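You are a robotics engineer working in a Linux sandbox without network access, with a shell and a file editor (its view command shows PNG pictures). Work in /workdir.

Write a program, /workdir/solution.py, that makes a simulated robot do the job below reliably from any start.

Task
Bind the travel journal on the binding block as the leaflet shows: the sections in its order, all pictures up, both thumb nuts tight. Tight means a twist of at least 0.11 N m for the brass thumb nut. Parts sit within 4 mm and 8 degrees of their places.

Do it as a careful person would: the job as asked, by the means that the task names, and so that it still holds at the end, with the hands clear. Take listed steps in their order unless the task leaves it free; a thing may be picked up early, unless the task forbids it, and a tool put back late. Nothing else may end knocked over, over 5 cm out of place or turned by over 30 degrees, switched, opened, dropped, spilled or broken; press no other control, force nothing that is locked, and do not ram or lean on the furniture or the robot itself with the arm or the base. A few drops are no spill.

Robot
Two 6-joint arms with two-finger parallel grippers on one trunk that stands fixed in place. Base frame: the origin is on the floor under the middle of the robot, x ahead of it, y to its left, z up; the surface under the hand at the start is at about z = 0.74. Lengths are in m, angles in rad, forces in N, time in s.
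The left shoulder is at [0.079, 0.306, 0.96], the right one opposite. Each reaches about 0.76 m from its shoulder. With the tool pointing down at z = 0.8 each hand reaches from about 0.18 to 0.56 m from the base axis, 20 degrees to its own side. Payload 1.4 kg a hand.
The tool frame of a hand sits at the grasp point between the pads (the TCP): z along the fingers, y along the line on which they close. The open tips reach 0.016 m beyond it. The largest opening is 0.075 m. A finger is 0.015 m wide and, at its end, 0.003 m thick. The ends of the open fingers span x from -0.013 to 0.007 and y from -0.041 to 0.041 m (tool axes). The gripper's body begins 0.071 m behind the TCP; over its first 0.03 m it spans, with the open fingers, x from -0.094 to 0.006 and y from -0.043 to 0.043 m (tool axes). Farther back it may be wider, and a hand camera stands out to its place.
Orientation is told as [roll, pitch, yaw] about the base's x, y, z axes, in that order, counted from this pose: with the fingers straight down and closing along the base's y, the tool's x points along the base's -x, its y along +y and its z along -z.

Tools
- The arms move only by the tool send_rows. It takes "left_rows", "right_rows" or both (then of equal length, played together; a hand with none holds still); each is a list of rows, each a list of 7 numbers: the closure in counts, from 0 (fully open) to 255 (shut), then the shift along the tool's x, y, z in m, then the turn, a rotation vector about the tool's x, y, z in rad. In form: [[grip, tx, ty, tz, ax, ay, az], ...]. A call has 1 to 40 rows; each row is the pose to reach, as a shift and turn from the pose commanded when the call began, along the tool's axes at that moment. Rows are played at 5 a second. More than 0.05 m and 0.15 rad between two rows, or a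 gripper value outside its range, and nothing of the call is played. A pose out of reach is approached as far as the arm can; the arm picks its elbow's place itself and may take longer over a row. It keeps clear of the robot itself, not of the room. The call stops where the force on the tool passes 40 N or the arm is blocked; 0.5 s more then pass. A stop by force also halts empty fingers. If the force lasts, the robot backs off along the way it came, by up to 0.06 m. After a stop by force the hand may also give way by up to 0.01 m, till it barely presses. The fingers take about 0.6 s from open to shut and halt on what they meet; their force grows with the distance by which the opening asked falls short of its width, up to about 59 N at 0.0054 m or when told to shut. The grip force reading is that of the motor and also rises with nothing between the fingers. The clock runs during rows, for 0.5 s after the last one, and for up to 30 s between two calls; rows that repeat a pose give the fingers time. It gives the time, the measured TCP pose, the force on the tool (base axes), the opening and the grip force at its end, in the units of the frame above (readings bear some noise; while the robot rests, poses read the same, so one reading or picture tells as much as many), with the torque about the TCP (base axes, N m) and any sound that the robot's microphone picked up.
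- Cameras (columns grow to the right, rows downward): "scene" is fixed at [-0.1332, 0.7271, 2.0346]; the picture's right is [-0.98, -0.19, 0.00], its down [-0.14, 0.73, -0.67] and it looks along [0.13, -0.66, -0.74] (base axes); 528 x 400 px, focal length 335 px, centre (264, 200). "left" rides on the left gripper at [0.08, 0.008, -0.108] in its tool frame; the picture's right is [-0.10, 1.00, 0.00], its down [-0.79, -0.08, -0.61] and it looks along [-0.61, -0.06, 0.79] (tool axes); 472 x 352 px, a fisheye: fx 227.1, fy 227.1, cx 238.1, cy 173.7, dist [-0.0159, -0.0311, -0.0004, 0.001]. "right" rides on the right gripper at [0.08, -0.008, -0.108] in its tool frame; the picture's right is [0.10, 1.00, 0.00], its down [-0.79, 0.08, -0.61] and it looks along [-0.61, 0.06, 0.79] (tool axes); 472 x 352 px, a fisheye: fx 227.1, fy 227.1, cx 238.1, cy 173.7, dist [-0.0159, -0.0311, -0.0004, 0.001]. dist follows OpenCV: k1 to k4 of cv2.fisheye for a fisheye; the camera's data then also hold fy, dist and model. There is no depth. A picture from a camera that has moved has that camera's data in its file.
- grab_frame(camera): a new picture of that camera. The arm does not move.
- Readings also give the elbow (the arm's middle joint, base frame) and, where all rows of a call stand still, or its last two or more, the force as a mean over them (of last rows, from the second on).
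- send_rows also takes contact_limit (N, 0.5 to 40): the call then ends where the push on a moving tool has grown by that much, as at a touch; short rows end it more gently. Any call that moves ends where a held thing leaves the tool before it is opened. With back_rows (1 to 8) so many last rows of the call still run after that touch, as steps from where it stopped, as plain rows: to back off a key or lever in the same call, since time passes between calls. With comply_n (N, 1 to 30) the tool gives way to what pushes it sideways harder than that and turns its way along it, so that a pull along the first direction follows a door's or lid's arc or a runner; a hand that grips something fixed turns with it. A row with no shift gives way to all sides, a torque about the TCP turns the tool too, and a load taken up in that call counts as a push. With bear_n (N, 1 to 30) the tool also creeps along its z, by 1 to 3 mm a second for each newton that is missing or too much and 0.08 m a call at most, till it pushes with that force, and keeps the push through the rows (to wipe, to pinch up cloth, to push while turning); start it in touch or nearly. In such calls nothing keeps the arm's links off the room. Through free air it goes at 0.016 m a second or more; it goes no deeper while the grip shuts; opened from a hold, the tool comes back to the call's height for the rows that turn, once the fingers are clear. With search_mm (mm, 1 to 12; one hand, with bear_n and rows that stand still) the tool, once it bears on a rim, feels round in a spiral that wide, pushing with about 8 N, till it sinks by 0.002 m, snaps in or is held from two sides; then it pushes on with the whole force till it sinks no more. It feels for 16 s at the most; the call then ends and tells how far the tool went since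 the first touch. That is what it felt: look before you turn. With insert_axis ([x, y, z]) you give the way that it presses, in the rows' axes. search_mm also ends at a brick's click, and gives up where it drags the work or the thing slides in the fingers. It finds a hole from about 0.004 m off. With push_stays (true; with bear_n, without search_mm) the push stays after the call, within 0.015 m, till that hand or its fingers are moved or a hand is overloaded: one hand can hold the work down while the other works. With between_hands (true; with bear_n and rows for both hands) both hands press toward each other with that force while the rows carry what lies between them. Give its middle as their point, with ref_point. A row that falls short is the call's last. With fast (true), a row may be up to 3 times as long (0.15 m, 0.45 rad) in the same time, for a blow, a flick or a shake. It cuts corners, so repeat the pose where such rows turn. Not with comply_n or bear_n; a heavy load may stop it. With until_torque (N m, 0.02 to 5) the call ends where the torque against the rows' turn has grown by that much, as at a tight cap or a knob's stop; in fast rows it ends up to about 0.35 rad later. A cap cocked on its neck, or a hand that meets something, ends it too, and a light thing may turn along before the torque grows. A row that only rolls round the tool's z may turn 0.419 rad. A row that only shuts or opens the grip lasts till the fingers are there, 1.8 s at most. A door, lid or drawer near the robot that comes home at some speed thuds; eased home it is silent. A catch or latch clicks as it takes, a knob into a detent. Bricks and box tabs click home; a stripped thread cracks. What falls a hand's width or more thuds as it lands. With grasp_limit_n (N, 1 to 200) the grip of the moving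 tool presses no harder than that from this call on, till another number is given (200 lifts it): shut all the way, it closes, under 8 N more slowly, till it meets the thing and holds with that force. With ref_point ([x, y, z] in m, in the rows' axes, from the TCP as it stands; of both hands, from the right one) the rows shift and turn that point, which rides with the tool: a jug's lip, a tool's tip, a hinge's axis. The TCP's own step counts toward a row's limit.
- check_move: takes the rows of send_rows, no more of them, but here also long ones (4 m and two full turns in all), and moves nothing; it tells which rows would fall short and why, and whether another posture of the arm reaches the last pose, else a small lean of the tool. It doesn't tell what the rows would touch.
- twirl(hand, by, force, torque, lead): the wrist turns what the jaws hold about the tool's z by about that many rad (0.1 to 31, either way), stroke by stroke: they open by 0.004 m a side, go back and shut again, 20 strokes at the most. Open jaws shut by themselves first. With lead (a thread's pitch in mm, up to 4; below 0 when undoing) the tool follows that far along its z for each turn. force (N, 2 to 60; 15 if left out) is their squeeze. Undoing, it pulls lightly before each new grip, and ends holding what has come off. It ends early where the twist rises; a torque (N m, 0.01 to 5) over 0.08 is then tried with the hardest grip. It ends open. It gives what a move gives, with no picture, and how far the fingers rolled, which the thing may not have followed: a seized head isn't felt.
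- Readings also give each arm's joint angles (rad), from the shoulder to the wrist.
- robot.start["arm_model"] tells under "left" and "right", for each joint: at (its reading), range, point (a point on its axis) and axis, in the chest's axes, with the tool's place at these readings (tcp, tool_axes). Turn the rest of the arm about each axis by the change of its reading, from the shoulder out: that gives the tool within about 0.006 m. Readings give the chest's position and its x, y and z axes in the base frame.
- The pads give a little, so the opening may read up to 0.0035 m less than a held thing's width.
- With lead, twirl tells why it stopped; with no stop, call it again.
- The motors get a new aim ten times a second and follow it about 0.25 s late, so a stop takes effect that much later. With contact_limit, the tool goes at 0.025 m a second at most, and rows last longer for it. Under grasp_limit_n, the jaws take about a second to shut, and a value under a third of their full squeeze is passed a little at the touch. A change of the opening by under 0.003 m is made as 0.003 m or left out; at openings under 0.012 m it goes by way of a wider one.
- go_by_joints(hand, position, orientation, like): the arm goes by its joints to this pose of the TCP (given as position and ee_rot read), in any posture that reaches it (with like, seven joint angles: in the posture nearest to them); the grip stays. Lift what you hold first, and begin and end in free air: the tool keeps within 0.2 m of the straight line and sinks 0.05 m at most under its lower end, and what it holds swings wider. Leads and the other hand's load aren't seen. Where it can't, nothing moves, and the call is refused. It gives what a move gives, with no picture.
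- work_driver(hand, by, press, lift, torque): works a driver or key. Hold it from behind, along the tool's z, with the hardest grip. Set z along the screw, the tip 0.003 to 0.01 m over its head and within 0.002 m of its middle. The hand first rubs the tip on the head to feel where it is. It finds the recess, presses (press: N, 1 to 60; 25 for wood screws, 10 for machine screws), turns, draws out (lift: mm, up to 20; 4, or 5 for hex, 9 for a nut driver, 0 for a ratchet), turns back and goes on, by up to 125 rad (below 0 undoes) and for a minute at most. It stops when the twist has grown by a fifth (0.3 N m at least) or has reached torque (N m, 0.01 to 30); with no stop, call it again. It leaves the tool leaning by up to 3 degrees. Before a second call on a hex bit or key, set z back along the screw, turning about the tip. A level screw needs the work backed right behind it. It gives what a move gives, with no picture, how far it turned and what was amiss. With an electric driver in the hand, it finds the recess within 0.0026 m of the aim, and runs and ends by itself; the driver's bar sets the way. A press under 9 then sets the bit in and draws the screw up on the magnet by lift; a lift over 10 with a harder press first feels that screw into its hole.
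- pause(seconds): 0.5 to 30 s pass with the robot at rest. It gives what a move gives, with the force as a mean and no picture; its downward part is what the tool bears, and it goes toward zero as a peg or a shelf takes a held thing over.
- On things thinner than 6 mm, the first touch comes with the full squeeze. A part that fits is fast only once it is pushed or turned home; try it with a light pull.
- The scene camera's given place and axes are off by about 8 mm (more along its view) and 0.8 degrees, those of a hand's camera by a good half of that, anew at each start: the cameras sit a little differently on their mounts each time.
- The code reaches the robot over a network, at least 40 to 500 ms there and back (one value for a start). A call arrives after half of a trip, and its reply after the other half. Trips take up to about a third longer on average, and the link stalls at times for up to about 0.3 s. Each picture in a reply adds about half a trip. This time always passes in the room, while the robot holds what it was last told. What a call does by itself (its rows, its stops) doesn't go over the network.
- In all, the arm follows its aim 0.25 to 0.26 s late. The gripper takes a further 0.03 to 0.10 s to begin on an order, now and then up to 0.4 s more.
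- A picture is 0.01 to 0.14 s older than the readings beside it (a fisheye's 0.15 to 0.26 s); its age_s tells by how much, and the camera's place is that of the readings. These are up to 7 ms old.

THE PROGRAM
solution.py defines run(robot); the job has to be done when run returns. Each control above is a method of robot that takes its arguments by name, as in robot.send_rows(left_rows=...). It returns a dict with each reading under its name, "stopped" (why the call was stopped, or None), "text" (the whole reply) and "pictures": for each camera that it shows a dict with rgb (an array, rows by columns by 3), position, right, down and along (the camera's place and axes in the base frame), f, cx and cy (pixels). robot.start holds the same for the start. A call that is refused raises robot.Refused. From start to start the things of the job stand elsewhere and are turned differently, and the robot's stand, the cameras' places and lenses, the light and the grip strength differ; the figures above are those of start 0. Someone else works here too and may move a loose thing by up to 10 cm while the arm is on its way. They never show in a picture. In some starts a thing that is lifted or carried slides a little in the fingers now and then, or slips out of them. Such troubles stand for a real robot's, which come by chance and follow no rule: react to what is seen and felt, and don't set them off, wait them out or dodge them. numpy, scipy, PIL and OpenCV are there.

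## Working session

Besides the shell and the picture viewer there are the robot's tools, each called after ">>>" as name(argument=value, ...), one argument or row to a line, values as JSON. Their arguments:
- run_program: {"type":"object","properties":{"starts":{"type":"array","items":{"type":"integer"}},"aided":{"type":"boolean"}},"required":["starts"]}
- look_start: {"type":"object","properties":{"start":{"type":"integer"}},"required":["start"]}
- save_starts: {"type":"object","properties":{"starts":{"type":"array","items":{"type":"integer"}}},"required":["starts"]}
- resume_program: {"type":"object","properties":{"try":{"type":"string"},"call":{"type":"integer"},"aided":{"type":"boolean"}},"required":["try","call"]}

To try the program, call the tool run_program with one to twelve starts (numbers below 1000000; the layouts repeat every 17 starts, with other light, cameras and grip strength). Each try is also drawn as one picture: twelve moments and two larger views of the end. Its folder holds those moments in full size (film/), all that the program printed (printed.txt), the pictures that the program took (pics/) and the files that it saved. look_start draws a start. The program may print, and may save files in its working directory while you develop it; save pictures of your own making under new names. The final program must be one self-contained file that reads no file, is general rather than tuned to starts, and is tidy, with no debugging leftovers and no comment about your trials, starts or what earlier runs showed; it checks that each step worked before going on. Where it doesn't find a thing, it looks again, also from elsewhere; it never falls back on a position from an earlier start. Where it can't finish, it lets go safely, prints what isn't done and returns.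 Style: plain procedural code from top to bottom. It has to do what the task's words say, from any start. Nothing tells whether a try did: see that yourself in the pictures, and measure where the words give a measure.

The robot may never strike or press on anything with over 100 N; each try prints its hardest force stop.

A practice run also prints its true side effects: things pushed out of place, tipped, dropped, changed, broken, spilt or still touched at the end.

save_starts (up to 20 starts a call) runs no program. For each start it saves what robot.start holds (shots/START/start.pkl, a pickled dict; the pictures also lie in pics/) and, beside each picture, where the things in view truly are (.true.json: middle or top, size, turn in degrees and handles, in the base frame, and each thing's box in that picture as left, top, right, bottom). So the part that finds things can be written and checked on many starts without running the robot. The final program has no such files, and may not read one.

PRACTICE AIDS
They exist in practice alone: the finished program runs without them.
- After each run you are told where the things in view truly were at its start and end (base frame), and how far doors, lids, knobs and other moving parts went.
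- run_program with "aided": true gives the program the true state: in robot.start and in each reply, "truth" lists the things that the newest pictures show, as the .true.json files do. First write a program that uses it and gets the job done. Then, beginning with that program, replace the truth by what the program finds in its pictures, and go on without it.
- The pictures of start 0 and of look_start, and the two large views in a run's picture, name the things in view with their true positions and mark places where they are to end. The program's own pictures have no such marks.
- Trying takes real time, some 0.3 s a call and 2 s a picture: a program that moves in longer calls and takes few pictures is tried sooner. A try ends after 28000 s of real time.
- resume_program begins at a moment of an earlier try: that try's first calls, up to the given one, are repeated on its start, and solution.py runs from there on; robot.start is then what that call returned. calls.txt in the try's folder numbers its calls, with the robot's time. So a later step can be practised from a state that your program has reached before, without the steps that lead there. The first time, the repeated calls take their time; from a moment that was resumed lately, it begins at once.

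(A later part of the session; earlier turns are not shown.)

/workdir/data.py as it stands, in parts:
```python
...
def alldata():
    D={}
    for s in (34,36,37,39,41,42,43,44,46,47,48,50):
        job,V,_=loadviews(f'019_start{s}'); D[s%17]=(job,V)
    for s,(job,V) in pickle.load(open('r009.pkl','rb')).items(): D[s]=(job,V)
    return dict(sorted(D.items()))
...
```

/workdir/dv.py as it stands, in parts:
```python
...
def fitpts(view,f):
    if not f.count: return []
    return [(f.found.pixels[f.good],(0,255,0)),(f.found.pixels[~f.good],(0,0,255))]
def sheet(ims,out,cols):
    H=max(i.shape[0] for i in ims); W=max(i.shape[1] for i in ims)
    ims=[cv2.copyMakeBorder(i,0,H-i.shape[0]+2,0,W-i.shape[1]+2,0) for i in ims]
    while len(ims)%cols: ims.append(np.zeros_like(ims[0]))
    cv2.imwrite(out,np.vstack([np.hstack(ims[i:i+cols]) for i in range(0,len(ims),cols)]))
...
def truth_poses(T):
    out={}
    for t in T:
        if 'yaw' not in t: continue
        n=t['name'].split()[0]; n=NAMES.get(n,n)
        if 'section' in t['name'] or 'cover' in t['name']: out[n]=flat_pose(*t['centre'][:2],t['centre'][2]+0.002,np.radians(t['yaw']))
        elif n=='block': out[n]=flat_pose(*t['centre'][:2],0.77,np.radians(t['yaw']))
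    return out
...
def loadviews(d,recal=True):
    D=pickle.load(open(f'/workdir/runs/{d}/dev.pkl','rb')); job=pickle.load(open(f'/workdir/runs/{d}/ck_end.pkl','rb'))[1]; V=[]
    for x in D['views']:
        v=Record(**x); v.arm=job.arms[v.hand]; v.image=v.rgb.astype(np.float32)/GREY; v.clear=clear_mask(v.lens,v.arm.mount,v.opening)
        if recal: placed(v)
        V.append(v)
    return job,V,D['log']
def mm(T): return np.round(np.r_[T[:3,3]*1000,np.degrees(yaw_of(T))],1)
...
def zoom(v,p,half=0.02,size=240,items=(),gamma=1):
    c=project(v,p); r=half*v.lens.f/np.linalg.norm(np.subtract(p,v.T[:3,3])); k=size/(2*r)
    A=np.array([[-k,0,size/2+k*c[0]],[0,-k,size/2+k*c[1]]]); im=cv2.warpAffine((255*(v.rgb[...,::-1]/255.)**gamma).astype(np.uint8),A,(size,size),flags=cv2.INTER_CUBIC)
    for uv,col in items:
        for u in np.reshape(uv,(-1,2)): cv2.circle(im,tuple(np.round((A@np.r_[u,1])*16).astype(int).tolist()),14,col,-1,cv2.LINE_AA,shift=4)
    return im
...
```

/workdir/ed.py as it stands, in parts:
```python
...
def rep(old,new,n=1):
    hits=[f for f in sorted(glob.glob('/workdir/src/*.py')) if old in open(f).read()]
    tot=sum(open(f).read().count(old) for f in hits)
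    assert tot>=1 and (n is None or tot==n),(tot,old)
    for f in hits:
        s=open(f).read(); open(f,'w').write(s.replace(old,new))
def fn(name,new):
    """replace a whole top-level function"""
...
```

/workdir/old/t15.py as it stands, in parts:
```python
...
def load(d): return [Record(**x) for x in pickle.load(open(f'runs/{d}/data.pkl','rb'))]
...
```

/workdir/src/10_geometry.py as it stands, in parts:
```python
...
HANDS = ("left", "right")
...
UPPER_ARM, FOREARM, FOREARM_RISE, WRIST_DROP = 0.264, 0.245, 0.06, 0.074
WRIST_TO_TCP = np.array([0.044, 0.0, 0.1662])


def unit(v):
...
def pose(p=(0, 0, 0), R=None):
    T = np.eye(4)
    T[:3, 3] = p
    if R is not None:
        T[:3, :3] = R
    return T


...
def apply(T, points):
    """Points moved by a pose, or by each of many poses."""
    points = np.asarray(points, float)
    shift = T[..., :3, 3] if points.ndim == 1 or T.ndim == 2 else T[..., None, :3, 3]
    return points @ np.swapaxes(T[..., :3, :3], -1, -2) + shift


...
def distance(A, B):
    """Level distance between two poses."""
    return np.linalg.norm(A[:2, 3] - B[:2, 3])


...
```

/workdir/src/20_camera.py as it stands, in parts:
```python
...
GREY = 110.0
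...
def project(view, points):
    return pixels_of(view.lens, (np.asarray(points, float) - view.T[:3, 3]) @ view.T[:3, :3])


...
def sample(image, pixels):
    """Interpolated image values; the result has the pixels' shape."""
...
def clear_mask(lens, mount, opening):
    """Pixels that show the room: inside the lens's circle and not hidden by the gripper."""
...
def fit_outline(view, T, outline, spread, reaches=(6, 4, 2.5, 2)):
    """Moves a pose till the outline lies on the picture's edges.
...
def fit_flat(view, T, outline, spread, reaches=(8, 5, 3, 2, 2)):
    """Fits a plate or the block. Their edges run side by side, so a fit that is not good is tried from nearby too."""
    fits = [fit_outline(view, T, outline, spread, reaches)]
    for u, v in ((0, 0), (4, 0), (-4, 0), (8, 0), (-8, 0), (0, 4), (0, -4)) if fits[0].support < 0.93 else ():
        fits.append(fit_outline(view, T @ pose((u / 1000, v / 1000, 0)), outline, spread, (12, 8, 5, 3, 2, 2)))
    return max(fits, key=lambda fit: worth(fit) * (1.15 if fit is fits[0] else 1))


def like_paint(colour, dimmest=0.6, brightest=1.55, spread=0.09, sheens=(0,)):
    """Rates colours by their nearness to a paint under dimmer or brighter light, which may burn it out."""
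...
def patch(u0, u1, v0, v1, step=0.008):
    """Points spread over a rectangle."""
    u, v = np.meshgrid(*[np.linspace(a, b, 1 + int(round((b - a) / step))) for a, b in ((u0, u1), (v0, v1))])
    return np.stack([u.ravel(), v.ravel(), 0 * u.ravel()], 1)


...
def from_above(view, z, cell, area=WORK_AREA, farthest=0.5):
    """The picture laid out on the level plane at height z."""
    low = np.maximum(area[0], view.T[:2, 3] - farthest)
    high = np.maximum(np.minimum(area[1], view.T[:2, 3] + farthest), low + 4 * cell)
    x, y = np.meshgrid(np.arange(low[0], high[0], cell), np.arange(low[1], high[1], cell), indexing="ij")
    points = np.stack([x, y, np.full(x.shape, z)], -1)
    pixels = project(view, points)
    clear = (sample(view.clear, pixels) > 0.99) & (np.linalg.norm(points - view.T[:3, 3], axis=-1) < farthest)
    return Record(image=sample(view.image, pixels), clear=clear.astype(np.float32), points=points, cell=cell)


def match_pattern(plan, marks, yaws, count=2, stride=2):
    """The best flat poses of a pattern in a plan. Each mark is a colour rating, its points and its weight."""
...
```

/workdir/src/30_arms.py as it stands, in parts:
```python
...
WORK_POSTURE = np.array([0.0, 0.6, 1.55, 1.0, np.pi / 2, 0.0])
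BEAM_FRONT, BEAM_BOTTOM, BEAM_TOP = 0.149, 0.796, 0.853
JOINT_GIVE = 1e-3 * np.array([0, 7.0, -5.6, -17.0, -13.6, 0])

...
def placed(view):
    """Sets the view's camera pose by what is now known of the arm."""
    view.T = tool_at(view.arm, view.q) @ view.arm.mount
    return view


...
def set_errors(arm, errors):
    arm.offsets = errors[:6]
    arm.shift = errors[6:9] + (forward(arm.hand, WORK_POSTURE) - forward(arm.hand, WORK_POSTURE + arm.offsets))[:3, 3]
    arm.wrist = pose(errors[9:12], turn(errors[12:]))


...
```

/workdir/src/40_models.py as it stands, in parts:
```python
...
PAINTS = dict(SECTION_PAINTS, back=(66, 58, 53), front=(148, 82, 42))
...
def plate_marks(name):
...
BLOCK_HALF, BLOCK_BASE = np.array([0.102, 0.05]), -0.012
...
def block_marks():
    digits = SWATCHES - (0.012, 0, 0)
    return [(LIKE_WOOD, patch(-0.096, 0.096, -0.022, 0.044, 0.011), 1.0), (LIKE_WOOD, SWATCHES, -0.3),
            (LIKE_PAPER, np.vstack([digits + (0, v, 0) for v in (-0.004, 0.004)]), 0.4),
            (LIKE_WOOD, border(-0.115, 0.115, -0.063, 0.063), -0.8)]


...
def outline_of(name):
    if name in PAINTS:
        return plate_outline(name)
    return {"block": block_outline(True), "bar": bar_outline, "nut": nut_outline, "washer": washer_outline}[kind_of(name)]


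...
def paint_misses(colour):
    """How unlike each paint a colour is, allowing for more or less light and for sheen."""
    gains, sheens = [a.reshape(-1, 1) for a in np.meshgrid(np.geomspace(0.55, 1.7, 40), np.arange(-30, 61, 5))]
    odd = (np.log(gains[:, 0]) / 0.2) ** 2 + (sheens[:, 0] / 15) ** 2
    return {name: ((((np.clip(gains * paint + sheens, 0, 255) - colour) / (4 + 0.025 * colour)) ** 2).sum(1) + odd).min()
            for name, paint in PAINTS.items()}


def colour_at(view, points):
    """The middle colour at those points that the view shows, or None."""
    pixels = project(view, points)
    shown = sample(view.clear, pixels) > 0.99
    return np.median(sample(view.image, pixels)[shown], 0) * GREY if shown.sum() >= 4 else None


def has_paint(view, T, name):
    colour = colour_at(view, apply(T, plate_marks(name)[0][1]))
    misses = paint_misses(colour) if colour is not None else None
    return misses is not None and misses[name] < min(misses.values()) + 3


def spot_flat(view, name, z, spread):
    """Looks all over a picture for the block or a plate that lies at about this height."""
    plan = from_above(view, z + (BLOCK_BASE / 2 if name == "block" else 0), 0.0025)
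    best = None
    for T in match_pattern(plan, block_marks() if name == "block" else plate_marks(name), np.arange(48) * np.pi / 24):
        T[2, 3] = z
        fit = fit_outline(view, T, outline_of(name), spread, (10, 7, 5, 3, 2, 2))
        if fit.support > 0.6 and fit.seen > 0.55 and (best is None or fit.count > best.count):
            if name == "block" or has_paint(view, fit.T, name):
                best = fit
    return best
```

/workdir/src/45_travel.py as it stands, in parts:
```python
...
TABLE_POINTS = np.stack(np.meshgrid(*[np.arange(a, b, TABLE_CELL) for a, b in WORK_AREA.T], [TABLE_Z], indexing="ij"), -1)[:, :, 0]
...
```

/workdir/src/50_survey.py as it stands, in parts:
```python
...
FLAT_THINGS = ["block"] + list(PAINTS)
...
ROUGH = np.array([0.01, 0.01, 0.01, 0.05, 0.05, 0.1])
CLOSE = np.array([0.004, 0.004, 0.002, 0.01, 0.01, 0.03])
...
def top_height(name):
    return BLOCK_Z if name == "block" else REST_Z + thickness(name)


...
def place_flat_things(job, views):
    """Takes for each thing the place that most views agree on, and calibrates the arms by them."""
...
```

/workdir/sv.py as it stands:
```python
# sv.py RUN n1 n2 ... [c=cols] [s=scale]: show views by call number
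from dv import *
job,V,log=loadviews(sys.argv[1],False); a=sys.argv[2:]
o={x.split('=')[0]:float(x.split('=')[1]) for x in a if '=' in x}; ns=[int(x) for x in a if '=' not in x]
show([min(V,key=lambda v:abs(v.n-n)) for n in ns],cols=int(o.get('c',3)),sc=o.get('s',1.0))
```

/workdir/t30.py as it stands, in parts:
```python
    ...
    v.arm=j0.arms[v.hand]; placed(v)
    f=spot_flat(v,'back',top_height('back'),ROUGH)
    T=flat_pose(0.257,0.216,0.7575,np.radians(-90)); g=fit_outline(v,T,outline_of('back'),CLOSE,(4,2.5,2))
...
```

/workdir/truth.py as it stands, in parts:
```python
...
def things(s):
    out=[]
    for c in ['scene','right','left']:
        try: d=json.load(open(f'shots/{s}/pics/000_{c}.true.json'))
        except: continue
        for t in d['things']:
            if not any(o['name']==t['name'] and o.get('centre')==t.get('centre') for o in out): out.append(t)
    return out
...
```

```bash
cd /workdir && grep "see block\|checkpoint" runs/029_start2/trace.txt | head -30 | cut -c1-80; cat src/42_spotting.py
```

```text
  38    111 ## checkpoint 0
  52    154   see block 0.15 -> <506.3 15.8 771.2 y-96.7 l0.0>
  68    205  see block 0.15 -> <506.9 15.4 768.5 y-96.6 l0.0>
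  77    228   see block -> <505.7 15.9 768.5 y-96.7 l0.0>
  77    228 ## checkpoint 1
  86    250  see block 0.15 -> <506.7 15.3 769.2 y-96.7 l0.0>
  98    277  see block 0.15 -> <506.2 15.2 769.7 y-96.6 l0.0>
 109    300 ## checkpoint 2
 120    332  see block 0.15 -> <528.4 9.4 771.0 y-93.4 l0.0>
 131    358  see block 0.15 -> None
 142    390  see block 0.15 -> <520.4 14.6 769.0 y-96.5 l0.0>
 151    419  see block 0.15 -> None
 162    451  see block 0.15 -> <506.3 15.7 769.0 y-96.7 l0.0>
 171    474  see block 0.15 -> <506.0 15.3 769.5 y-96.5 l0.0>
 185    503 ## checkpoint 3
 197    534  see block 0.15 -> <506.6 15.8 769.6 y-96.6 l0.0>
 206    554 ## checkpoint 4
 235    652  see block 0.15 -> <505.9 15.0 769.6 y-96.7 l0.0>
 245    676  see block 0.15 -> <504.9 15.0 769.4 y-96.9 l0.0>
 255    702  see block 0.15 -> <506.4 14.8 770.3 y-96.7 l0.0>
 264    725  see block 0.15 -> <504.9 14.6 769.5 y-96.9 l0.0>
 274    747 ## checkpoint 5
 285    779  see block 0.15 -> None
 295    800 ## checkpoint 6
 307    831  see block 0.15 -> None
 319    858  see block 0.15 -> None
 329    882  see block 0.15 -> None
 341    908  see block 0.15 -> None
 352    931 ## checkpoint 7
 369    986  see block 0.15 -> None


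# ---------------------------------------------------------------- spotting the small parts

TRAY_Z, BOARD_Z, PEG_Z = 0.744, 0.748, 0.756
LYING_BAR = pose((0, 0, 0.009), turn((0, np.radians(97), 0)))
LYING_NUT = pose((0, 0, NUT_RADIUS), turn((0, np.pi / 2, 0)))
BAR_INSIDE = np.vstack([patch(-0.005, 0.005, -0.022, 0.022, 0.01) + (0, 0, 0.003),
                        [(0, y, z) for y in (POST_Y, -POST_Y) for z in np.linspace(0.014, 0.054, 6)]])
BAR_OUTSIDE = np.vstack([border(-0.015, 0.015, -0.033, 0.033, 0.015), [(0, y, 0.068) for y in (POST_Y, -POST_Y)],
                         [(0, y, z) for y in (-0.028, 0, 0.028) for z in (0.03, 0.05)]])
STANDING = np.array([0.004, 0.004, 0.002, 0.005, 0.005, 0.08])


def step_up(x):
    return np.clip(0.5 + x, 0, 1)


def brass_share(image):
    """How surely each pixel shows brass rather than wood, paint or the table."""
    red = image[..., 0] + 0.02
    green, depth = image[..., 1] / red, (1.25 * image[..., 1] - image[..., 2]) / red
    return (step_up((depth - 0.545) / 0.06) * step_up((0.95 - green) / 0.08) * step_up((green - 0.585) / 0.05)
            * step_up((red - 0.4) / 0.2)).astype(np.float32)


def ring(radius, z, count=10):
    angles = np.arange(count) * 2 * np.pi / count
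    return np.stack([radius * np.cos(angles), radius * np.sin(angles), np.full(count, z)], 1)


def brass_blobs(view):
    """The middle pixel of each patch of brass nearby, and its area in square millimetres."""
    share = cv2.GaussianBlur(brass_share(view.image), (0, 0), 1.0) * view.clear
    _, _, stats, middles = cv2.connectedComponentsWithStats((share > 0.4).astype(np.uint8))
    away = np.linalg.norm(on_plane(view, middles[1:], BOARD_Z) - view.T[:3, 3], axis=1)
    areas = stats[1:, cv2.CC_STAT_AREA] * (1000 * away / view.lens.f) ** 2
    return share, [(pixel, area) for pixel, area, d in zip(middles[1:], areas, away) if d < 0.42 and 25 < area < 3000]


def dark_spots(view, z):
    """Places at this height where a dark spot has a brighter, warm ring all round it."""
    plan = from_above(view, z, 0.001, farthest=0.36)
    grey = cv2.GaussianBlur(plan.image.sum(-1), (0, 0), 1.0)
    steps = np.round(ring(5.5, 0, 8)[:, :2]).astype(int)
    around = np.sort([np.roll(grey * plan.clear, step, (0, 1)) for step in steps], 0)
    warm = cv2.blur(plan.image[..., 0] - plan.image[..., 2], (11, 11)) > 0.2
    depth = (around[1] - cv2.blur(grey, (3, 3))) / (around[4] + 0.3) * warm * (around[0] > 0) * plan.clear
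    peaks = np.argwhere((depth > 0.04) & (depth == cv2.dilate(depth, np.ones((9, 9), np.uint8))))
    return [plan.points[i, j] for i, j in sorted(peaks.tolist(), key=lambda at: -depth[at[0], at[1]])[:12]]


def bar_guesses(view, share, pixel):
    """The standing and the lying pose that best cover a patch of brass."""
    guesses = []
    places = on_plane(view, pixel, TABLE_Z + 0.01) + patch(-0.035, 0.035, -0.035, 0.035, 0.0035) - 0.01 * UP
    for stance, span in ((np.eye(4), np.pi), (LYING_BAR, 2 * np.pi)):
        best = []
        for yaw in np.arange(0, span, np.pi / 15):
            T = flat_pose(0, 0, 0, yaw) @ stance
            inside, outside = (sample(share, project(view, places[:, None] + apply(T, points))).mean(1)
                               for points in (BAR_INSIDE, BAR_OUTSIDE))
            score = inside - 0.6 * outside
            best.append((score.max(), shifted(T, places[score.argmax()])))
        score, T = max(best, key=lambda b: b[0])
        guesses += [T] if score > 0.25 else []
    return guesses


def small_guesses(view, kind):
    if kind == "washer":
        return [pose(p - UP * WASHER_HEIGHT / 2) for p in dark_spots(view, PEG_Z + WASHER_HEIGHT)]
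    share, blobs = brass_blobs(view)
    if kind == "bar":
        return [T for pixel, area in blobs if area > 120 for T in bar_guesses(view, share, pixel)]
    middles = [on_plane(view, pixel, TABLE_Z + 0.007) for pixel, area in blobs if area < 500]
    return ([pose(p) for p in middles] + [pose(p - UP * NUT_HEIGHT / 2) for p in dark_spots(view, TABLE_Z + NUT_HEIGHT)]
            + [flat_pose(p[0], p[1], TABLE_Z, yaw) @ LYING_NUT for p in middles for yaw in np.arange(4) * np.pi / 4])


def material_fit(view, T, kind):
    """How well the colours on and round a small part at this pose suit it, from 0 to 1."""
    def shown(points):
        pixels = project(view, apply(T, points))
        return sample(view.image, pixels)[sample(view.clear, pixels) > 0.99]

    eye = apply(inverse(T), view.T[:3, 3])
    if kind == "bar":
        inside, outside = shown(BAR_INSIDE), shown(BAR_OUTSIDE)
    else:
        half, radius = (NUT_HEIGHT / 2, NUT_RADIUS) if kind == "nut" else (WASHER_HEIGHT / 2, WASHER_RADIUS)
        side = ring(radius, 0, 24)
        inside = shown(np.vstack([ring(0.69 * radius, np.copysign(half, eye[2]))]
                                 + [side[unit(side) @ unit(eye * (1, 1, 0)) > 0.6]] * (kind == "nut")))
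        outside = shown(ring(2 * radius, 0))
    if len(inside) < 4 or len(outside) < 4:
        return 0.0
    if kind == "washer":
        red, green, blue = np.median(inside, 0)
        tan = step_up((green / red - 0.69) / 0.06) * step_up((0.73 - blue / red) / 0.1)
        return tan * (1 - brass_share(inside).mean())
    glare = 0.7 * (inside[:, 1] * GREY > 215)
    return float(np.clip(1.5 * (np.maximum(brass_share(inside), glare).mean() - brass_share(outside).mean()), 0, 1))


def fit_small(view, T, kind, spread=STANDING):
    """Fits a small part's outline; its merit, from 0 to 1, counts edges and colours."""
    lying = abs(T[2, 2]) < 0.7
    spread = np.r_[spread[:5], 0.3] if lying and kind == "nut" else spread
    scale = view.lens.f / np.linalg.norm(T[:3, 3] - view.T[:3, 3])
    fit = fit_outline(view, T, outline_of(kind), spread, (max(0.004 * scale, 3), max(0.0025 * scale, 2.5), 2, 2))
    fit.merit = fit.support * material_fit(view, fit.T, kind) * min(fit.seen / 0.8, 1) if fit.count else 0.0
    return fit


def spot_small(view, kind):
    """All that looks like a bar, a nut or a washer in a picture, the likeliest first."""
    found = []
    for fit in sorted((fit_small(view, T, kind) for T in small_guesses(view, kind)), key=lambda fit: -fit.merit):
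        if fit.merit > 0.3 and all(distance(fit.T, other.T) > 0.012 for other in found):
            found.append(fit)
    return found


def slid_to(view, T, z):
    """The pose moved along the line of sight to this height."""
    ray = T[:3, 3] - view.T[:3, 3]
    return shifted(T, ray * (z - T[2, 3]) / ray[2])


def table_height(T, kind):
    """The height of a small part's frame when it rests on the table in this stance."""
    lying = abs(T[2, 2]) < 0.7
    return TABLE_Z + {"bar": 0.009 * lying, "nut": NUT_RADIUS if lying else NUT_HEIGHT / 2, "washer": WASHER_HEIGHT / 2}[kind]


def agreed_places(sightings, kind):
    """Poses at which the lines of sight of several views meet, each with its weight, the weightiest first."""
    places = []
    while sightings and len(places) < 5:
        eyes = np.array([view.T[:3, 3] for view, _ in sightings])
        rays = unit(np.array([fit.T[:3, 3] for _, fit in sightings]) - eyes)
        merits = np.array([fit.merit for _, fit in sightings]) ** 3
        options = []
        for view, fit in sightings:
            for rise in np.arange(0, 0.075, 0.001):
                T = slid_to(view, fit.T, table_height(fit.T, kind) + rise)
                misses = np.linalg.norm(np.cross(T[:3, 3] - eyes, rays), axis=1)
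                weight = merits @ np.exp(-0.5 * (misses / 0.002) ** 2) * (1 - 3 * rise) + 0.3 * fit.merit ** 3
                options.append(Record(T=T, weight=weight, misses=misses))
        places.append(max(options, key=lambda option: option.weight))
        sightings = [s for s, miss in zip(sightings, places[-1].misses) if miss > 0.008]
    return places
```

```bash
cd /workdir && cat ov.py ev2.py; python sv.py 029_start2 120 142 197 307 c=2 s=1.5
```

```text
# ov.py RUN:n[:name] ... overlay of the held (or named) thing's fit
from dv import *
ims=[]; cache={}
for a in sys.argv[1:]:
    run,n,*name=a.split(':')
    if run not in cache: cache[run]=loadviews(run,False)[1]
    v=min(cache[run],key=lambda v:abs(v.n-int(n)))
    name,T=(name[0],v.things[name[0]]) if name else (v.held[0],v.T@inverse(v.mount)@v.held[1])
    f=fit_flat(v,T,outline_of(name),(0.003,0.003,0.002,0.03,0.03,0.01),(6,4,3,2)) if name in FLAT_THINGS else fit_small(v,T,kind_of(name))
    E=outline_of(name)(apply(inverse(f.T),v.T[:3,3])); P=project(v,apply(f.T,np.vstack([e.points for e in E])))
    print(a,name,round(f.support,2),round(f.seen,2),mm(f.T),vars(f).get('merit'))
    c=(P.max(0)+P.min(0))/2; r=min(max((P.max(0)-P.min(0)).max()*0.62,30),170); c=np.clip(c,r,(472-r,352-r))
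    ims.append(draw(v,[(P,(255,0,0))]+fitpts(v,f),sc=220/r,box=(c[0]-r,c[1]-r,2*r,2*r),mask=False))
sheet(ims,'v/a.png',3)
# replays see_held on logged views
from dv import *
import time
KEY={'back':'back cover','front':'front cover'}
rows=[]; t0=time.time()
for run in sys.argv[1:]:
    job,V,log=loadviews(run,False); last=None
    for v in V:
        if not(v.held and v.held[0] in PAINTS): last=None; continue
        name=v.held[0]; t=[t for t in v.truth or [] if KEY.get(name,name+' journal') in t['name'] and 'centre' in t]
        tool=v.T@inverse(v.mount); dv_tool=lambda a,q:tool
        import dv; dv.tool_at=dv_tool; dv.grips=lambda *a:True
        v.arm.held=Record(name=name,T=v.held[1] if last is None else last,grasp=Record(width=0))
        d=dv.see_held(job,v); last=v.arm.held.T; T=tool@last
        f=fit_outline(v,T,outline_of(name),(1e-4,)*6,(2,))
        if t: rows.append((run,v.n,name,f.support,d*1e3,(T[:3,:3].T@(apply(T,(0,0,-.002))-t[0]['centre']))*1e3,np.degrees(lean_of(T)),t[0]['tilt']))
print(len(rows),time.time()-t0,'support',np.percentile([r[3] for r in rows],[2,10,50,90]),'rms',np.sqrt(np.mean([r[5]**2 for r in rows],0)))
for r in rows:
    if abs(r[5][0])>3 or r[3]<0.7 or abs(r[6]-r[7])>1.8: print(r[0],r[1],r[2],'s%.2f d%.1f'%r[3:5],r[5].round(1),'lean %.1f true %d'%r[6:8])
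```

View /workdir/v/a.png

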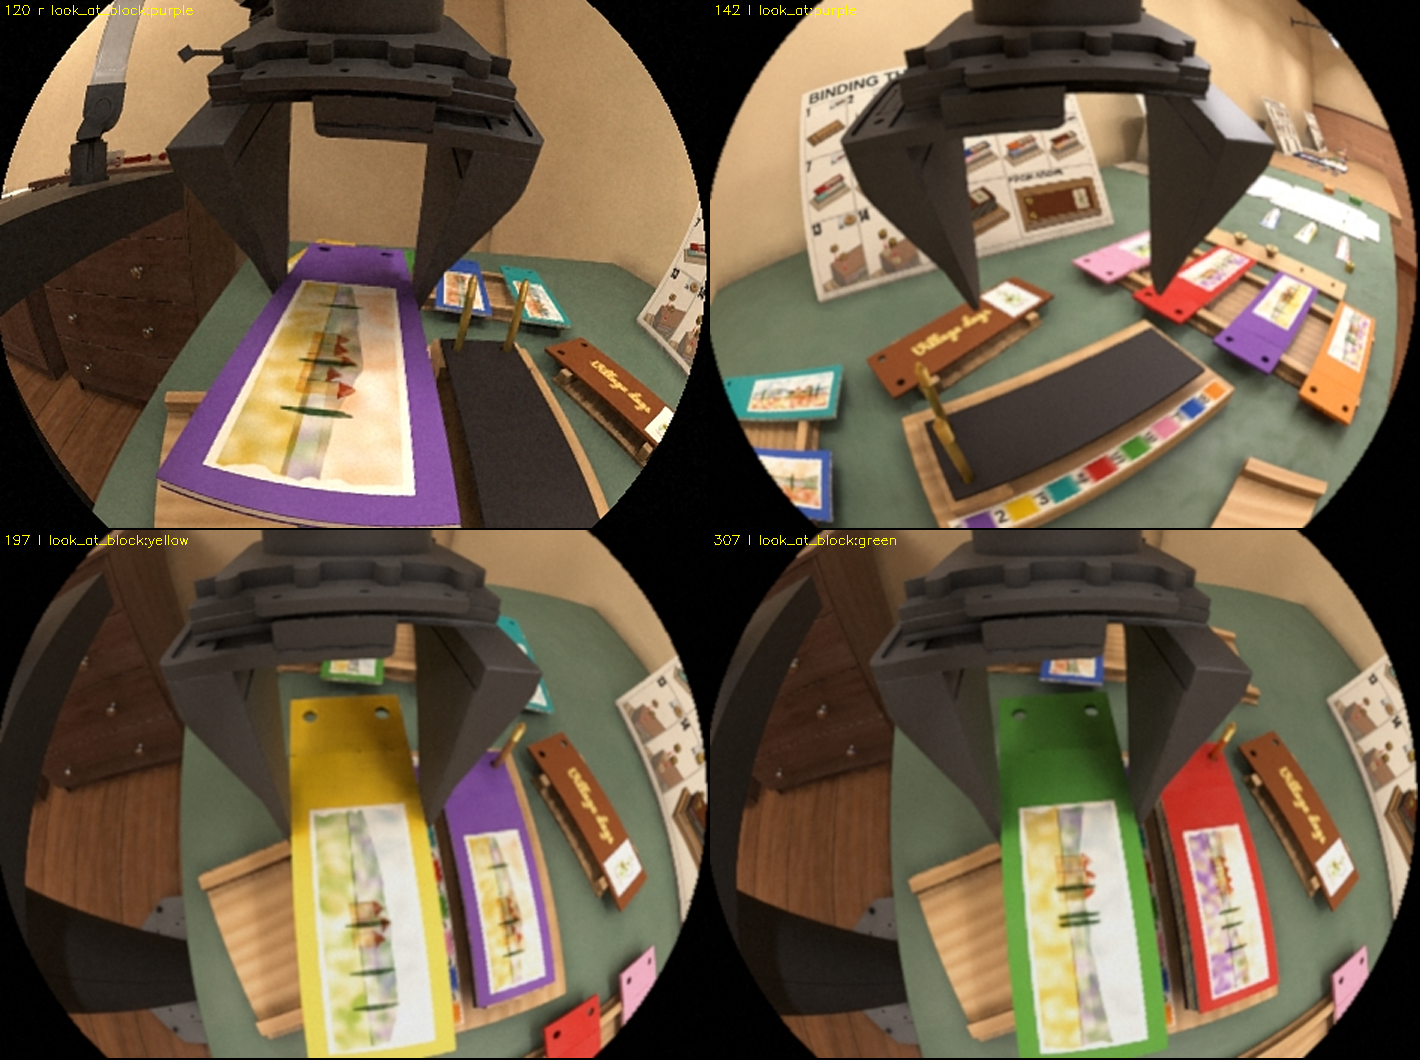

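```bash
cd /workdir && cat data.py | head -30; cat > t33.py <<'E'
from dv import *
job,V,log=loadviews('029_start16',False)
j0=pickle.load(open('runs/029_start16/ck_0.pkl','rb'))[1]
for v in [v for v in V if v.n in (12,14,20,29,44,59)]:
    v.arm=j0.arms[v.hand]; placed(v)
    plan=from_above(v,.7575,.0025)
    for T in match_pattern(plan,plate_marks('back'),np.arange(48)*np.pi/24,5):
        T[2,3]=.7575; f=fit_outline(v,T,outline_of('back'),ROUGH,(10,7,5,3,2,2))
        c=colour_at(v,apply(f.T,plate_marks('back')[0][1])); m=paint_misses(c) if c is not None else {'back':99}
        print(v.n,mm(T),mm(f.T),round(f.support,2),round(f.seen,2),f.count,c,round(m['back'],1),min(m,key=m.get),round(min(m.values()),1))
E
python t33.py
```

```text
from dv import *
def alldata():
    D={}
    for s in (34,36,37,39,41,42,43,44,46,47,48,50):
        job,V,_=loadviews(f'019_start{s}'); D[s%17]=(job,V)
    for s,(job,V) in pickle.load(open('r009.pkl','rb')).items(): D[s]=(job,V)
    return dict(sorted(D.items()))
def smalls(job,v=None):
    sh=truth_shift(job); T=job.truth
    return [(t['name'].split()[-1],np.array(t['centre'])+sh,np.radians(t['yaw']),t['tilt']) for t in T if t['name'].split()[-1] in('nut','washer','bar','board')]
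12 [135.  399.1 757.5  90. ] [134.9 398.9 757.4  90.4] 0.63 0.69 55 [54.48 44.12 37.94] 0.9 back 0.9
12 [135.  399.1 757.5 -90. ] [134.9 398.9 757.4 -89.6] 0.61 0.71 55 [54.48 44.11 37.94] 0.9 back 0.9
12 [140.  314.1 757.5  97.5] [134.9 314.2 757.8  89.3] 0.38 0.72 35 [62.75 52.89 47.79] 0.2 back 0.2
12 [140.  314.1 757.5 -82.5] [144.2 307.7 761.  -80.8] 0.09 0.75 9 [62.28 51.14 44.53] 0.6 back 0.6
12 [130.  254.1 757.5  90. ] [134.1 254.  757.4  88.9] 0.34 0.83 36 [80.51 70.22 63.88] 0.6 back 0.6
14 [ 130.  -201.5  757.5   90. ] [ 124.6 -200.6  756.6   89.9] 0.34 1.0 43 [97.34 84.4  77.82] 2.1 back 2.1
14 [ 130.  -201.5  757.5  -90. ] [ 124.6 -200.7  756.7  -90.1] 0.34 1.0 43 [97.31 84.37 77.85] 2.1 back 2.1
14 [ 130.  -146.5  757.5   90. ] [ 124.8 -146.5  758.    89.8] 0.33 1.0 42 [95.51 82.65 76.05] 1.9 back 1.9
14 [ 130.  -146.5  757.5  -90. ] [ 127.2 -146.6  757.9  -87.5] 0.22 1.0 28 [95.09 82.   75.6 ] 1.9 back 1.9
14 [130.  -91.5 757.5  90. ] [125.1 -91.5 758.   89.6] 0.33 1.0 42 [92.59 79.73 73.16] 1.6 back 1.6
20 [490.  200.6 757.5 -97.5] [ 489.7  194.7  699.6 -101.6] 0.5 0.87 55 [99.33 95.11 73.56] 5.5 back 5.5
20 [490.  200.6 757.5  82.5] [485.5 175.2 707.9  78.1] 0.45 1.0 57 [100.09  96.16  73.94] 5.9 back 5.9
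20 [245.  180.6 757.5  82.5] [249.1 177.6 764.6  89. ] 0.37 1.0 47 [65.29 51.82 44.04] 1.4 back 1.4
20 [245.  180.6 757.5 -97.5] [250.3 183.7 765.5 -91.4] 0.4 0.98 50 [65.08 51.08 44.  ] 1.4 back 1.4
20 [250.  255.6 757.5  82.5] [250.9 257.7 764.6  89. ] 0.36 0.64 29 [58.75 46.17 39.2 ] 1.3 back 1.3
29 [130.  194.8 757.5  90. ] [128.5 197.  760.7  89.8] 0.34 1.0 43 [47.28 41.82 36.17] 1.0 back 1.0
29 [130.  194.8 757.5 -90. ] [128.5 196.2 760.3 -90.3] 0.36 1.0 45 [47.38 41.86 36.27] 1.0 back 1.0
29 [130.  139.8 757.5  90. ] [128.3 141.3 760.7  89.6] 0.37 1.0 46 [48.59 43.03 37.54] 0.8 back 0.8
29 [130.  139.8 757.5 -90. ] [128.4 142.2 761.4 -90.3] 0.34 1.0 43 [48.45 42.88 37.13] 0.8 back 0.8
29 [130.   84.8 757.5 -90. ] [126.7  79.1 751.6 -90. ] 0.35 1.0 44 [49.61 44.48 38.31] 0.7 back 0.7
44 [ 120.  -213.4  757.5   90. ] [ 120.9 -214.8  759.6   89.5] 0.35 1.0 44 [86.28 74.19 67.6 ] 1.0 back 1.0
44 [ 120.  -213.4  757.5  -90. ] [ 121.  -214.9  759.7  -90.6] 0.35 1.0 44 [86.25 74.1  67.54] 1.0 back 1.0
44 [ 120.  -158.4  757.5   90. ] [ 121.  -158.1  757.7   89.5] 0.36 1.0 45 [90.47 77.99 72.13] 1.3 back 1.3
44 [ 120.  -158.4  757.5  -90. ] [ 121.  -158.7  757.5  -90.6] 0.34 1.0 43 [90.84 77.99 72.14] 1.4 back 1.4
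44 [160.   26.6 757.5 165. ] [156.3  25.3 758.5 171.4] 0.16 0.8 16 [81.39 68.2  60.56] 1.0 back 1.0
59 [120.  130.  757.5  90. ] [123.1 130.1 756.7  88.7] 0.34 1.0 43 [52.2  44.79 34.92] 1.4 back 1.4
59 [120.  130.  757.5 -90. ] [123.1 129.9 756.5 -91.3] 0.33 1.0 42 [52.12 44.88 34.88] 1.4 back 1.4
59 [120.  -50.  757.5 -90. ] [121.6 -48.4 758.4 -90.3] 0.36 0.91 41 [52.98 44.71 36.31] 1.1 back 1.1
59 [120.  -50.  757.5  90. ] [121.3 -47.1 757.4  89.8] 0.37 0.9 42 [53.02 44.55 35.95] 1.2 back 1.2
59 [120.   75.  757.5  90. ] [118.9  65.6 746.9  89.7] 0.34 1.0 43 [53.28 45.41 34.91] 1.6 back 1.6
```

```bash
cd /workdir && cat ed.py && cat > e4.py <<'E'
from ed import *
rep('''    clear = (sample(view.clear, pixels) > 0.99) & (np.linalg.norm(points - view.T[:3, 3], axis=-1) < farthest)
''','''    clear = (sample(view.clear, pixels) > 0.99) & (np.linalg.norm(points - view.T[:3, 3], axis=-1) < farthest)
    for height in (BEAM_BOTTOM, BEAM_TOP):
        clear &= x + (view.T[0, 3] - x) * (height - z) / (view.T[2, 3] - z) > BEAM_FRONT + 0.005
''')
rep('''    """The picture laid out on the level plane at height z."""''','''    """The picture laid out on the level plane at height z, without what the robot's crossbeam hides."""''')
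rep('BEAM_FRONT, BEAM_BOTTOM, BEAM_TOP = 0.149, 0.796, 0.853\n','')
rep('WRIST_TO_TCP = np.array([0.044, 0.0, 0.1662])\n','WRIST_TO_TCP = np.array([0.044, 0.0, 0.1662])\nBEAM_FRONT, BEAM_BOTTOM, BEAM_TOP = 0.149, 0.796, 0.853\n')
fn('spot_flat','''def spot_flat(view, name, z, spread):
    """Looks all over a picture for the block or a plate that lies at about this height."""
    plan = from_above(view, z + (BLOCK_BASE / 2 if name == "block" else 0), 0.0025)
    marks, fits = block_marks() if name == "block" else plate_marks(name), []
    yaws, count, slips = np.arange(48) * np.pi / 24, 2, [(0, 0, 0)]
    if name == "back":  # it looks alike from both ends, and much like its own shadow
        yaws, count, slips = yaws[:24], 3, patch(-0.015, 0.015, -0.012, 0.012, 0.013)
    for T in match_pattern(plan, marks, yaws, count):
        T[2, 3] = z
        fits += [fit_outline(view, T @ pose(slip), outline_of(name), spread, (10, 7, 5, 3, 2, 2)) for slip in slips]
    fits = [fit for fit in fits if fit.support > 0.6 and fit.seen > 0.55 and (name == "block" or has_paint(view, fit.T, name))]
    return max(fits, key=worth, default=None)
''')
E
python e4.py && cat > t34.py <<'E'
from data import *
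import time
from multiprocessing import Pool
def load(r):
    job,V,_=loadviews(r,False); j0=pickle.load(open(f'runs/{r}/ck_0.pkl','rb'))[1]
    for v in V: v.arm=j0.arms[v.hand]
    j0.truth=[t for v in V if v.tag.startswith('survey') for t in v.truth or []]
    return j0,V
def one(item):
    s,(j0,V)=item
    V=[v for v in V if v.tag.startswith('survey')][:14]; T=truth_poses(j0.truth)
    job=Record(arms=j0.arms,things={},sightings=[],errors=np.zeros(30))
    for a in job.arms.values(): set_errors(a,np.zeros(15))
    t0=time.time(); place_flat_things(job,V); out=f'{s} {time.time()-t0:.0f}s '
    ev={}
    for n in FLAT_THINGS:
        if n not in job.things: out+=f'{n}:MISSING '; continue
        t=job.things[n]; fs=[fit_outline(placed(v),t.T,outline_of(n),CLOSE,(4,2.5,2)) for v in V if distance(v.T,t.T)<0.35]
        ev[n]=sum(f.count*f.support**4 for f in fs if f.support>.6 and f.seen>.45)
        if n in T and distance(T[n],t.T)>0.01: out+=f'{n}:WRONG({ev[n]:.0f}) '
    return out+' '.join(f'{n}:{e:.0f}' for n,e in sorted(ev.items(),key=lambda x:x[1])[:3])+f' | back {ev.get("back",0):.0f}'
items=list(alldata().items())+[(r,load(r)) for r in ('029_start16','029_start14','029_start2','029_start4','026_start16','022_start5')]
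if len(sys.argv)>1: items=[i for i in items if str(i[0]) in sys.argv[1:]]
def f(k): return one(items[k])
with Pool(2) as p:
    for o in p.imap(f,range(len(items))): print(o,flush=True)
E
OMP_NUM_THREADS=1 timeout 560 python t34.py
```

```text
import glob
def rep(old,new,n=1):
    hits=[f for f in sorted(glob.glob('/workdir/src/*.py')) if old in open(f).read()]
    tot=sum(open(f).read().count(old) for f in hits)
    assert tot>=1 and (n is None or tot==n),(tot,old)
    for f in hits:
        s=open(f).read(); open(f,'w').write(s.replace(old,new))
def fn(name,new):
    """replace a whole top-level function"""
    import re
    for f in sorted(glob.glob('/workdir/src/*.py')):
        s=open(f).read(); m=re.search(r'^def %s\(.*?(?=\n\n\n|\n*\Z)'%name,s,re.S|re.M)
        if m:
            t=s[:m.start()]+new.strip('\n')+s[m.end():] if new else s[:m.start()].rstrip('\n')+s[m.end():]
            open(f,'w').write(t); return
    raise KeyError(name)bash: 10535 Killed                     OMP_NUM_THREADS=1 timeout 560 python t34.py
```

```bash
cd /workdir && free -m | head -2; cat /sys/fs/cgroup/memory.max 2>/dev/null; cat > mksurv.py <<'E'
# stores the survey views of runs compactly in surv/*.pkl
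from dv import *
os.makedirs('surv',exist_ok=True)
for r in sys.argv[1:]:
    if os.path.exists(f'surv/{r}.pkl'): continue
    D=pickle.load(open(f'runs/{r}/dev.pkl','rb')); job=pickle.load(open(f'runs/{r}/ck_end.pkl','rb'))[1]
    V=[x for x in D['views'] if x['tag'].startswith('survey')][:14]
    truth=[t for v in V for t in v['truth'] or []] or getattr(job,'truth',[])
    pickle.dump((job.arms,V,truth),open(f'surv/{r}.pkl','wb'))
E
python mksurv.py $(cd runs; ls -d 019_* 009_* 029_* 026_* 022_start5) ; ls surv | wc -l; cat > t34.py <<'E'
from dv import *
from multiprocessing import Pool
def loadsurv(r):
    arms,X,truth=pickle.load(open(r,'rb')); V=[]
    for x in X:
        v=Record(**x); v.arm=arms[v.hand]; v.image=v.rgb.astype(np.float32)/GREY; v.clear=clear_mask(v.lens,v.arm.mount,v.opening); V.append(v)
    job=Record(arms=arms,things={},sightings=[],errors=np.zeros(30))
    for a in arms.values(): set_errors(a,np.zeros(15))
    return job,V,truth
def one(r):
    job,V,truth=loadsurv(r); T=truth_poses(truth)
    t0=time.time(); place_flat_things(job,V); out=f'{r[5:-4]} {time.time()-t0:.0f}s '
    ev={}
    for n in FLAT_THINGS:
        if n not in job.things: out+=f'{n}:MISSING '; continue
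        t=job.things[n]; fs=[fit_outline(placed(v),t.T,outline_of(n),CLOSE,(4,2.5,2)) for v in V if distance(v.T,t.T)<0.35]
        ev[n]=sum(f.count*f.support**4 for f in fs if f.support>.6 and f.seen>.45)
        if n in T and distance(T[n],t.T)>0.01: out+=f'{n}:WRONG({ev[n]:.0f}) '
    return out+' '.join(f'{n}:{e:.0f}' for n,e in sorted(ev.items(),key=lambda x:x[1])[:3])+f' | back {ev.get("back",0):.0f}'
if __name__=='__main__':
  with Pool(2,maxtasksperchild=1) as p:
    for o in p.imap(one,[f for f in sorted(glob.glob('surv/*.pkl')) if len(sys.argv)<2 or any(a in f for a in sys.argv[1:])]): print(o,flush=True)
E
OMP_NUM_THREADS=1 timeout 540 python t34.py
```

```text
               total        used        free      shared  buff/cache   available
Mem:            3984        3899          85          13          46          85
25
009_start1 27s back:255 block:369 front:404 | back 255
009_start11 25s back:WRONG(123) back:123 block:299 yellow:358 | back 123
009_start4 25s back:224 yellow:299 front:345 | back 224
009_start6 24s back:202 front:350 block:476 | back 202
019_start34 24s front:149 teal:253 back:293 | back 293
019_start36 23s back:186 front:219 pink:491 | back 186
019_start37 27s back:217 front:276 teal:445 | back 217
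019_start39 25s back:104 yellow:290 block:435 | back 104
019_start41 25s front:161 back:236 block:459 | back 236
019_start42 26s front:287 back:302 teal:360 | back 302
019_start43 24s back:211 front:423 blue:461 | back 211
019_start44 26s back:213 front:289 blue:383 | back 213
019_start46 27s back:222 blue:458 front:473 | back 222
019_start47 29s front:161 back:281 teal:350 | back 281
019_start48 28s back:236 teal:381 front:436 | back 236
019_start50 25s back:74 yellow:324 front:344 | back 74
022_start5 25s back:127 yellow:309 block:464 | back 127
026_start14 29s back:239 block:429 teal:434 | back 239
026_start16 31s blue:MISSING back:53 front:295 yellow:326 | back 53
026_start2 31s back:200 front:209 block:462 | back 200
026_start6 28s back:166 front:341 block:455 | back 166
029_start14 27s back:275 block:355 front:394 | back 275
029_start16 31s blue:MISSING back:WRONG(0) back:0 front:272 yellow:327 | back 0
029_start2 29s front:187 back:193 pink:488 | back 193
029_start4 26s back:214 yellow:301 front:312 | back 214
```

```bash
cd /workdir && ps -eo pid,ppid,rss,etime,cmd --sort=-rss | head -6 | cut -c1-120; free -m | head -2
```

```text
  PID  PPID   RSS     ELAPSED CMD
    1     0 14496    14:15:44 /process_api --firecracker-init --addr 0.0.0.0:2024 --max-ws-buffer-size 32768 --block-loc
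10755 10753  3960       00:00 ps -eo pid,ppid,rss,etime,cmd --sort=-rss
  451   449  3596    14:15:40 bash /dev/fd/3
10757 10753  3388       00:00 cut -c1-120
               total        used        free      shared  buff/cache   available
Mem:            3984         346        3205          13         660        3638
```

```bash
cd /workdir && cat > t35.py <<'E'
from t34 import *
job,V,truth=loadsurv('surv/'+sys.argv[1]+'.pkl'); T=truth_poses(truth); place_flat_things(job,V); ims=[]
for n in sys.argv[2:]:
  print(n,mm(T[n]),mm(job.things[n].T) if n in job.things else None)
  for v in V:
    f=fit_flat(placed(v),T[n],outline_of(n),CLOSE)
    if f.seen>0.4 and distance(v.T,T[n])<0.4:
        c=colour_at(v,apply(f.T,plate_marks(n)[0][1])); m=paint_misses(c); g=spot_flat(v,n,top_height(n),ROUGH)
        print(' ',v.n,v.hand,'s%.2f v%.2f'%(f.support,f.seen),f.count,c,'miss %.1f'%m[n],min(m,key=m.get),round(min(m.values()),1),'spot',g and (mm(g.T),round(g.support,2)))
        ims.append(zoom(v,T[n][:3,3],.11,300,fitpts(v,f)))
sheet(ims[:15],'v/a.png',5)
E
python t35.py 029_start16 blue back; python t35.py 009_start11 back | head -1;  python t35.py 029_start16 blue back >/dev/null
```

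```text
blue [467. 431. 758. -99.] None
  10 left s0.98 v0.78 146 [ 68.5   81.23 132.28] miss 7.1 blue 7.1 spot None
  16 left s1.00 v1.00 192 [ 68.98  84.35 134.24] miss 6.6 blue 6.6 spot None
back [257. 216. 758. -90.] [ 326.2 -136.9  757.5   -3.4]
  12 left s0.90 v1.00 114 [75.   62.1  55.43] miss 0.7 back 0.7 spot (array([259.1, 215.1, 750.4,  89.5]), np.float64(0.83))
  14 left s0.75 v1.00 95 [41.94 30.64 24.13] miss 3.0 back 3.0 spot (array([224.4, -20.5, 699. ,  89.4]), np.float64(0.61))
  20 left s0.50 v0.70 44 [61.77 48.44 40.97] miss 1.6 back 1.6 spot (array([265.5, 245.4, 775.7,  88.8]), np.float64(0.68))
  29 right s0.84 v0.64 68 [39.13 32.21 25.97] miss 2.2 back 2.2 spot (array([ 166. , -136.9,  743.7,   90. ]), np.float64(0.77))
back [ 221.   74.  758. -101.] [216.8  64.2 757.5  78.4]
```

View /workdir/v/a.png

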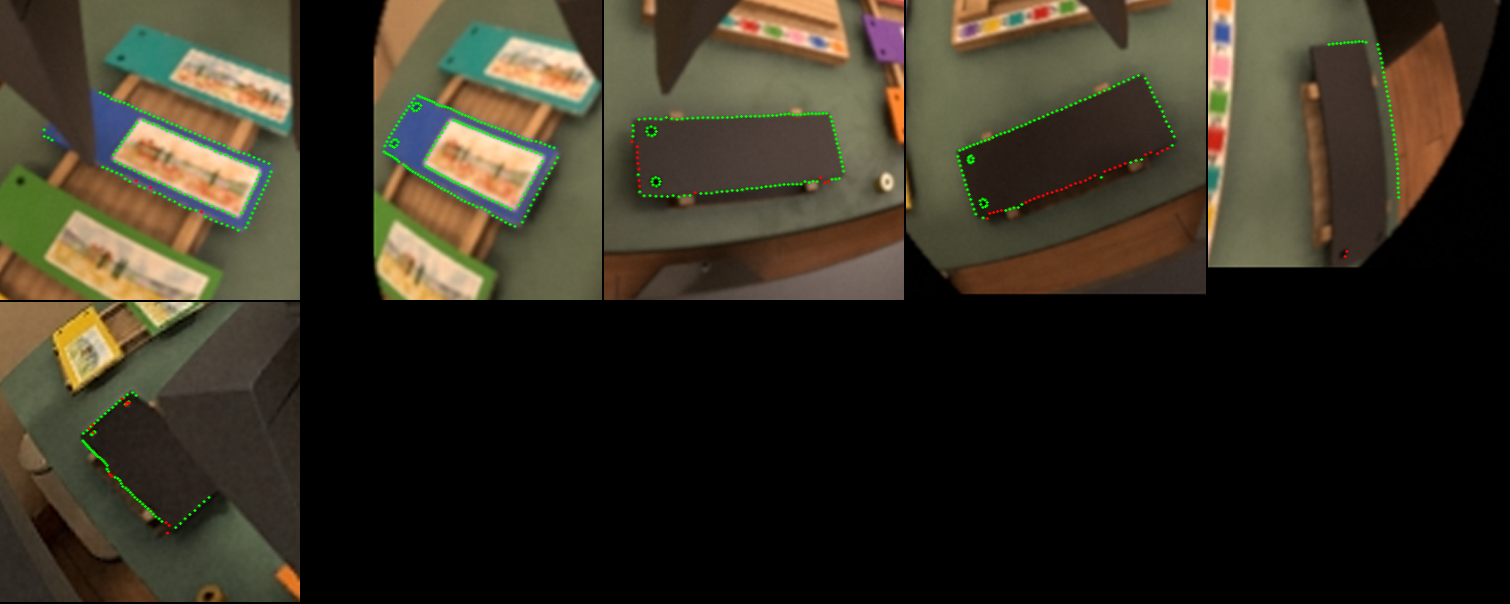

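```bash
cd /workdir && cat > t36.py <<'E'
from t34 import *
def table_colour(views):
    cs=[]
    for v in views:
        pts=TABLE_POINTS[::3,::3]; px=project(v,pts); ok=(np.linalg.norm(pts-v.T[:3,3],axis=-1)<0.42)&(sample(v.clear,px)>0.99)
        c=sample(v.image,px)[ok]; cs.append(c)
    c=np.vstack(cs); lax=like_paint(np.array((110,117,91)),0.5,1.45,0.12)(c)>0.4
    return np.median(c[lax],0)*GREY
def one(r):
    job,V,truth=loadsurv(r); T=truth_poses(truth); arms=pickle.load(open(r,'rb'))[0]; out=[]
    for v in V: v.arm=arms[v.hand]; placed(v)
    for h in HANDS:
        W=[v for v in V if v.hand==h]; tc=table_colour(W); P={}
        for n in PAINTS:
            cs=[colour_at(v,apply(T[n],plate_marks(n)[0][1])) for v in W if n in T and distance(v.T,T[n])<0.3]
            cs=[c for c in cs if c is not None]
            if cs: P[n]=np.median(cs,0)
        out.append((r[5:-4],h,tc,P))
    return out
with Pool(2) as p: R=sum(p.map(one,sorted(glob.glob('surv/*.pkl'))),[])
pickle.dump(R,open('t36.pkl','wb'))
TC=np.log([r[2] for r in R]); hue=TC-TC.mean(1,keepdims=True)
print('table mean',np.exp(TC.mean(0)),'hue sd',hue.std(0)*100,'bright sd',TC.mean(1).std()*100)
for r,h in zip(R,hue-hue.mean(0)):
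    if abs(h).max()>0.07: print(r[0],r[1],r[2],h*100)
for n in PAINTS:
    k=[i for i,r in enumerate(R) if n in r[3]]; C=np.log([R[i][3][n] for i in k]); f=lambda X:(X-X.mean(1,keepdims=True))
    print(n,len(k),np.exp(np.median(C,0)),PAINTS[n],'hue sd',f(C).std(0)*100,'->',f(C-TC[k]).std(0)*100,'bright %.0f -> %.0f'%(C.mean(1).std()*100,(C-TC[k]).mean(1).std()*100))
E
OMP_NUM_THREADS=1 python t36.py
```

```text
table mean [106.   114.16  89.46] hue sd [2.73 0.96 2.65] bright sd 7.6850333
026_start16 left [100.94  99.    73.81] [ 7.89 -1.46 -6.44]
029_start16 left [100.83  98.88  73.64] [ 7.94 -1.43 -6.51]
purple 32 [119.5   77.41 144.86] (150, 97, 180) hue sd [3.18 1.57 3.43] -> [1.3  1.56 1.68] bright 13 -> 13
yellow 25 [231.86 184.17  38.59] (250, 202, 46) hue sd [ 9.53  5.86 14.98] -> [ 8.43  5.93 14.19] bright 15 -> 11
teal 25 [ 58.89 148.05 136.3 ] (53, 161, 152) hue sd [5.91 2.47 4.  ] -> [4.66 2.17 2.75] bright 9 -> 4
red 32 [195.94  56.52  45.02] (232, 66, 54) hue sd [4.55 1.5  3.83] -> [5.18 1.47 4.01] bright 15 -> 15
green 25 [ 97.33 149.6   56.87] (94, 156, 58) hue sd [4.07 3.05 2.51] -> [2.28 2.54 1.4 ] bright 9 -> 5
pink 31 [232.21 151.98 168.59] (262, 182, 199) hue sd [4.58 2.77 2.71] -> [5.52 2.9  2.82] bright 10 -> 10
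blue 25 [ 66.63  94.96 165.3 ] (66, 98, 179) hue sd [4.28 1.24 3.38] -> [2.44 0.96 1.95] bright 8 -> 3
orange 33 [231.14 126.56  42.2 ] (264, 155, 66) hue sd [ 8.95  4.05 12.07] -> [ 9.83  3.98 12.92] bright 15 -> 16
back 42 [57.09 49.15 44.83] (66, 58, 53) hue sd [3.57 0.99 3.45] -> [3.3  0.76 3.57] bright 22 -> 22
front 41 [143.19  82.84  47.23] (148, 82, 42) hue sd [ 7.94  2.88 10.42] -> [ 8.7   2.86 11.39] bright 21 -> 21
```

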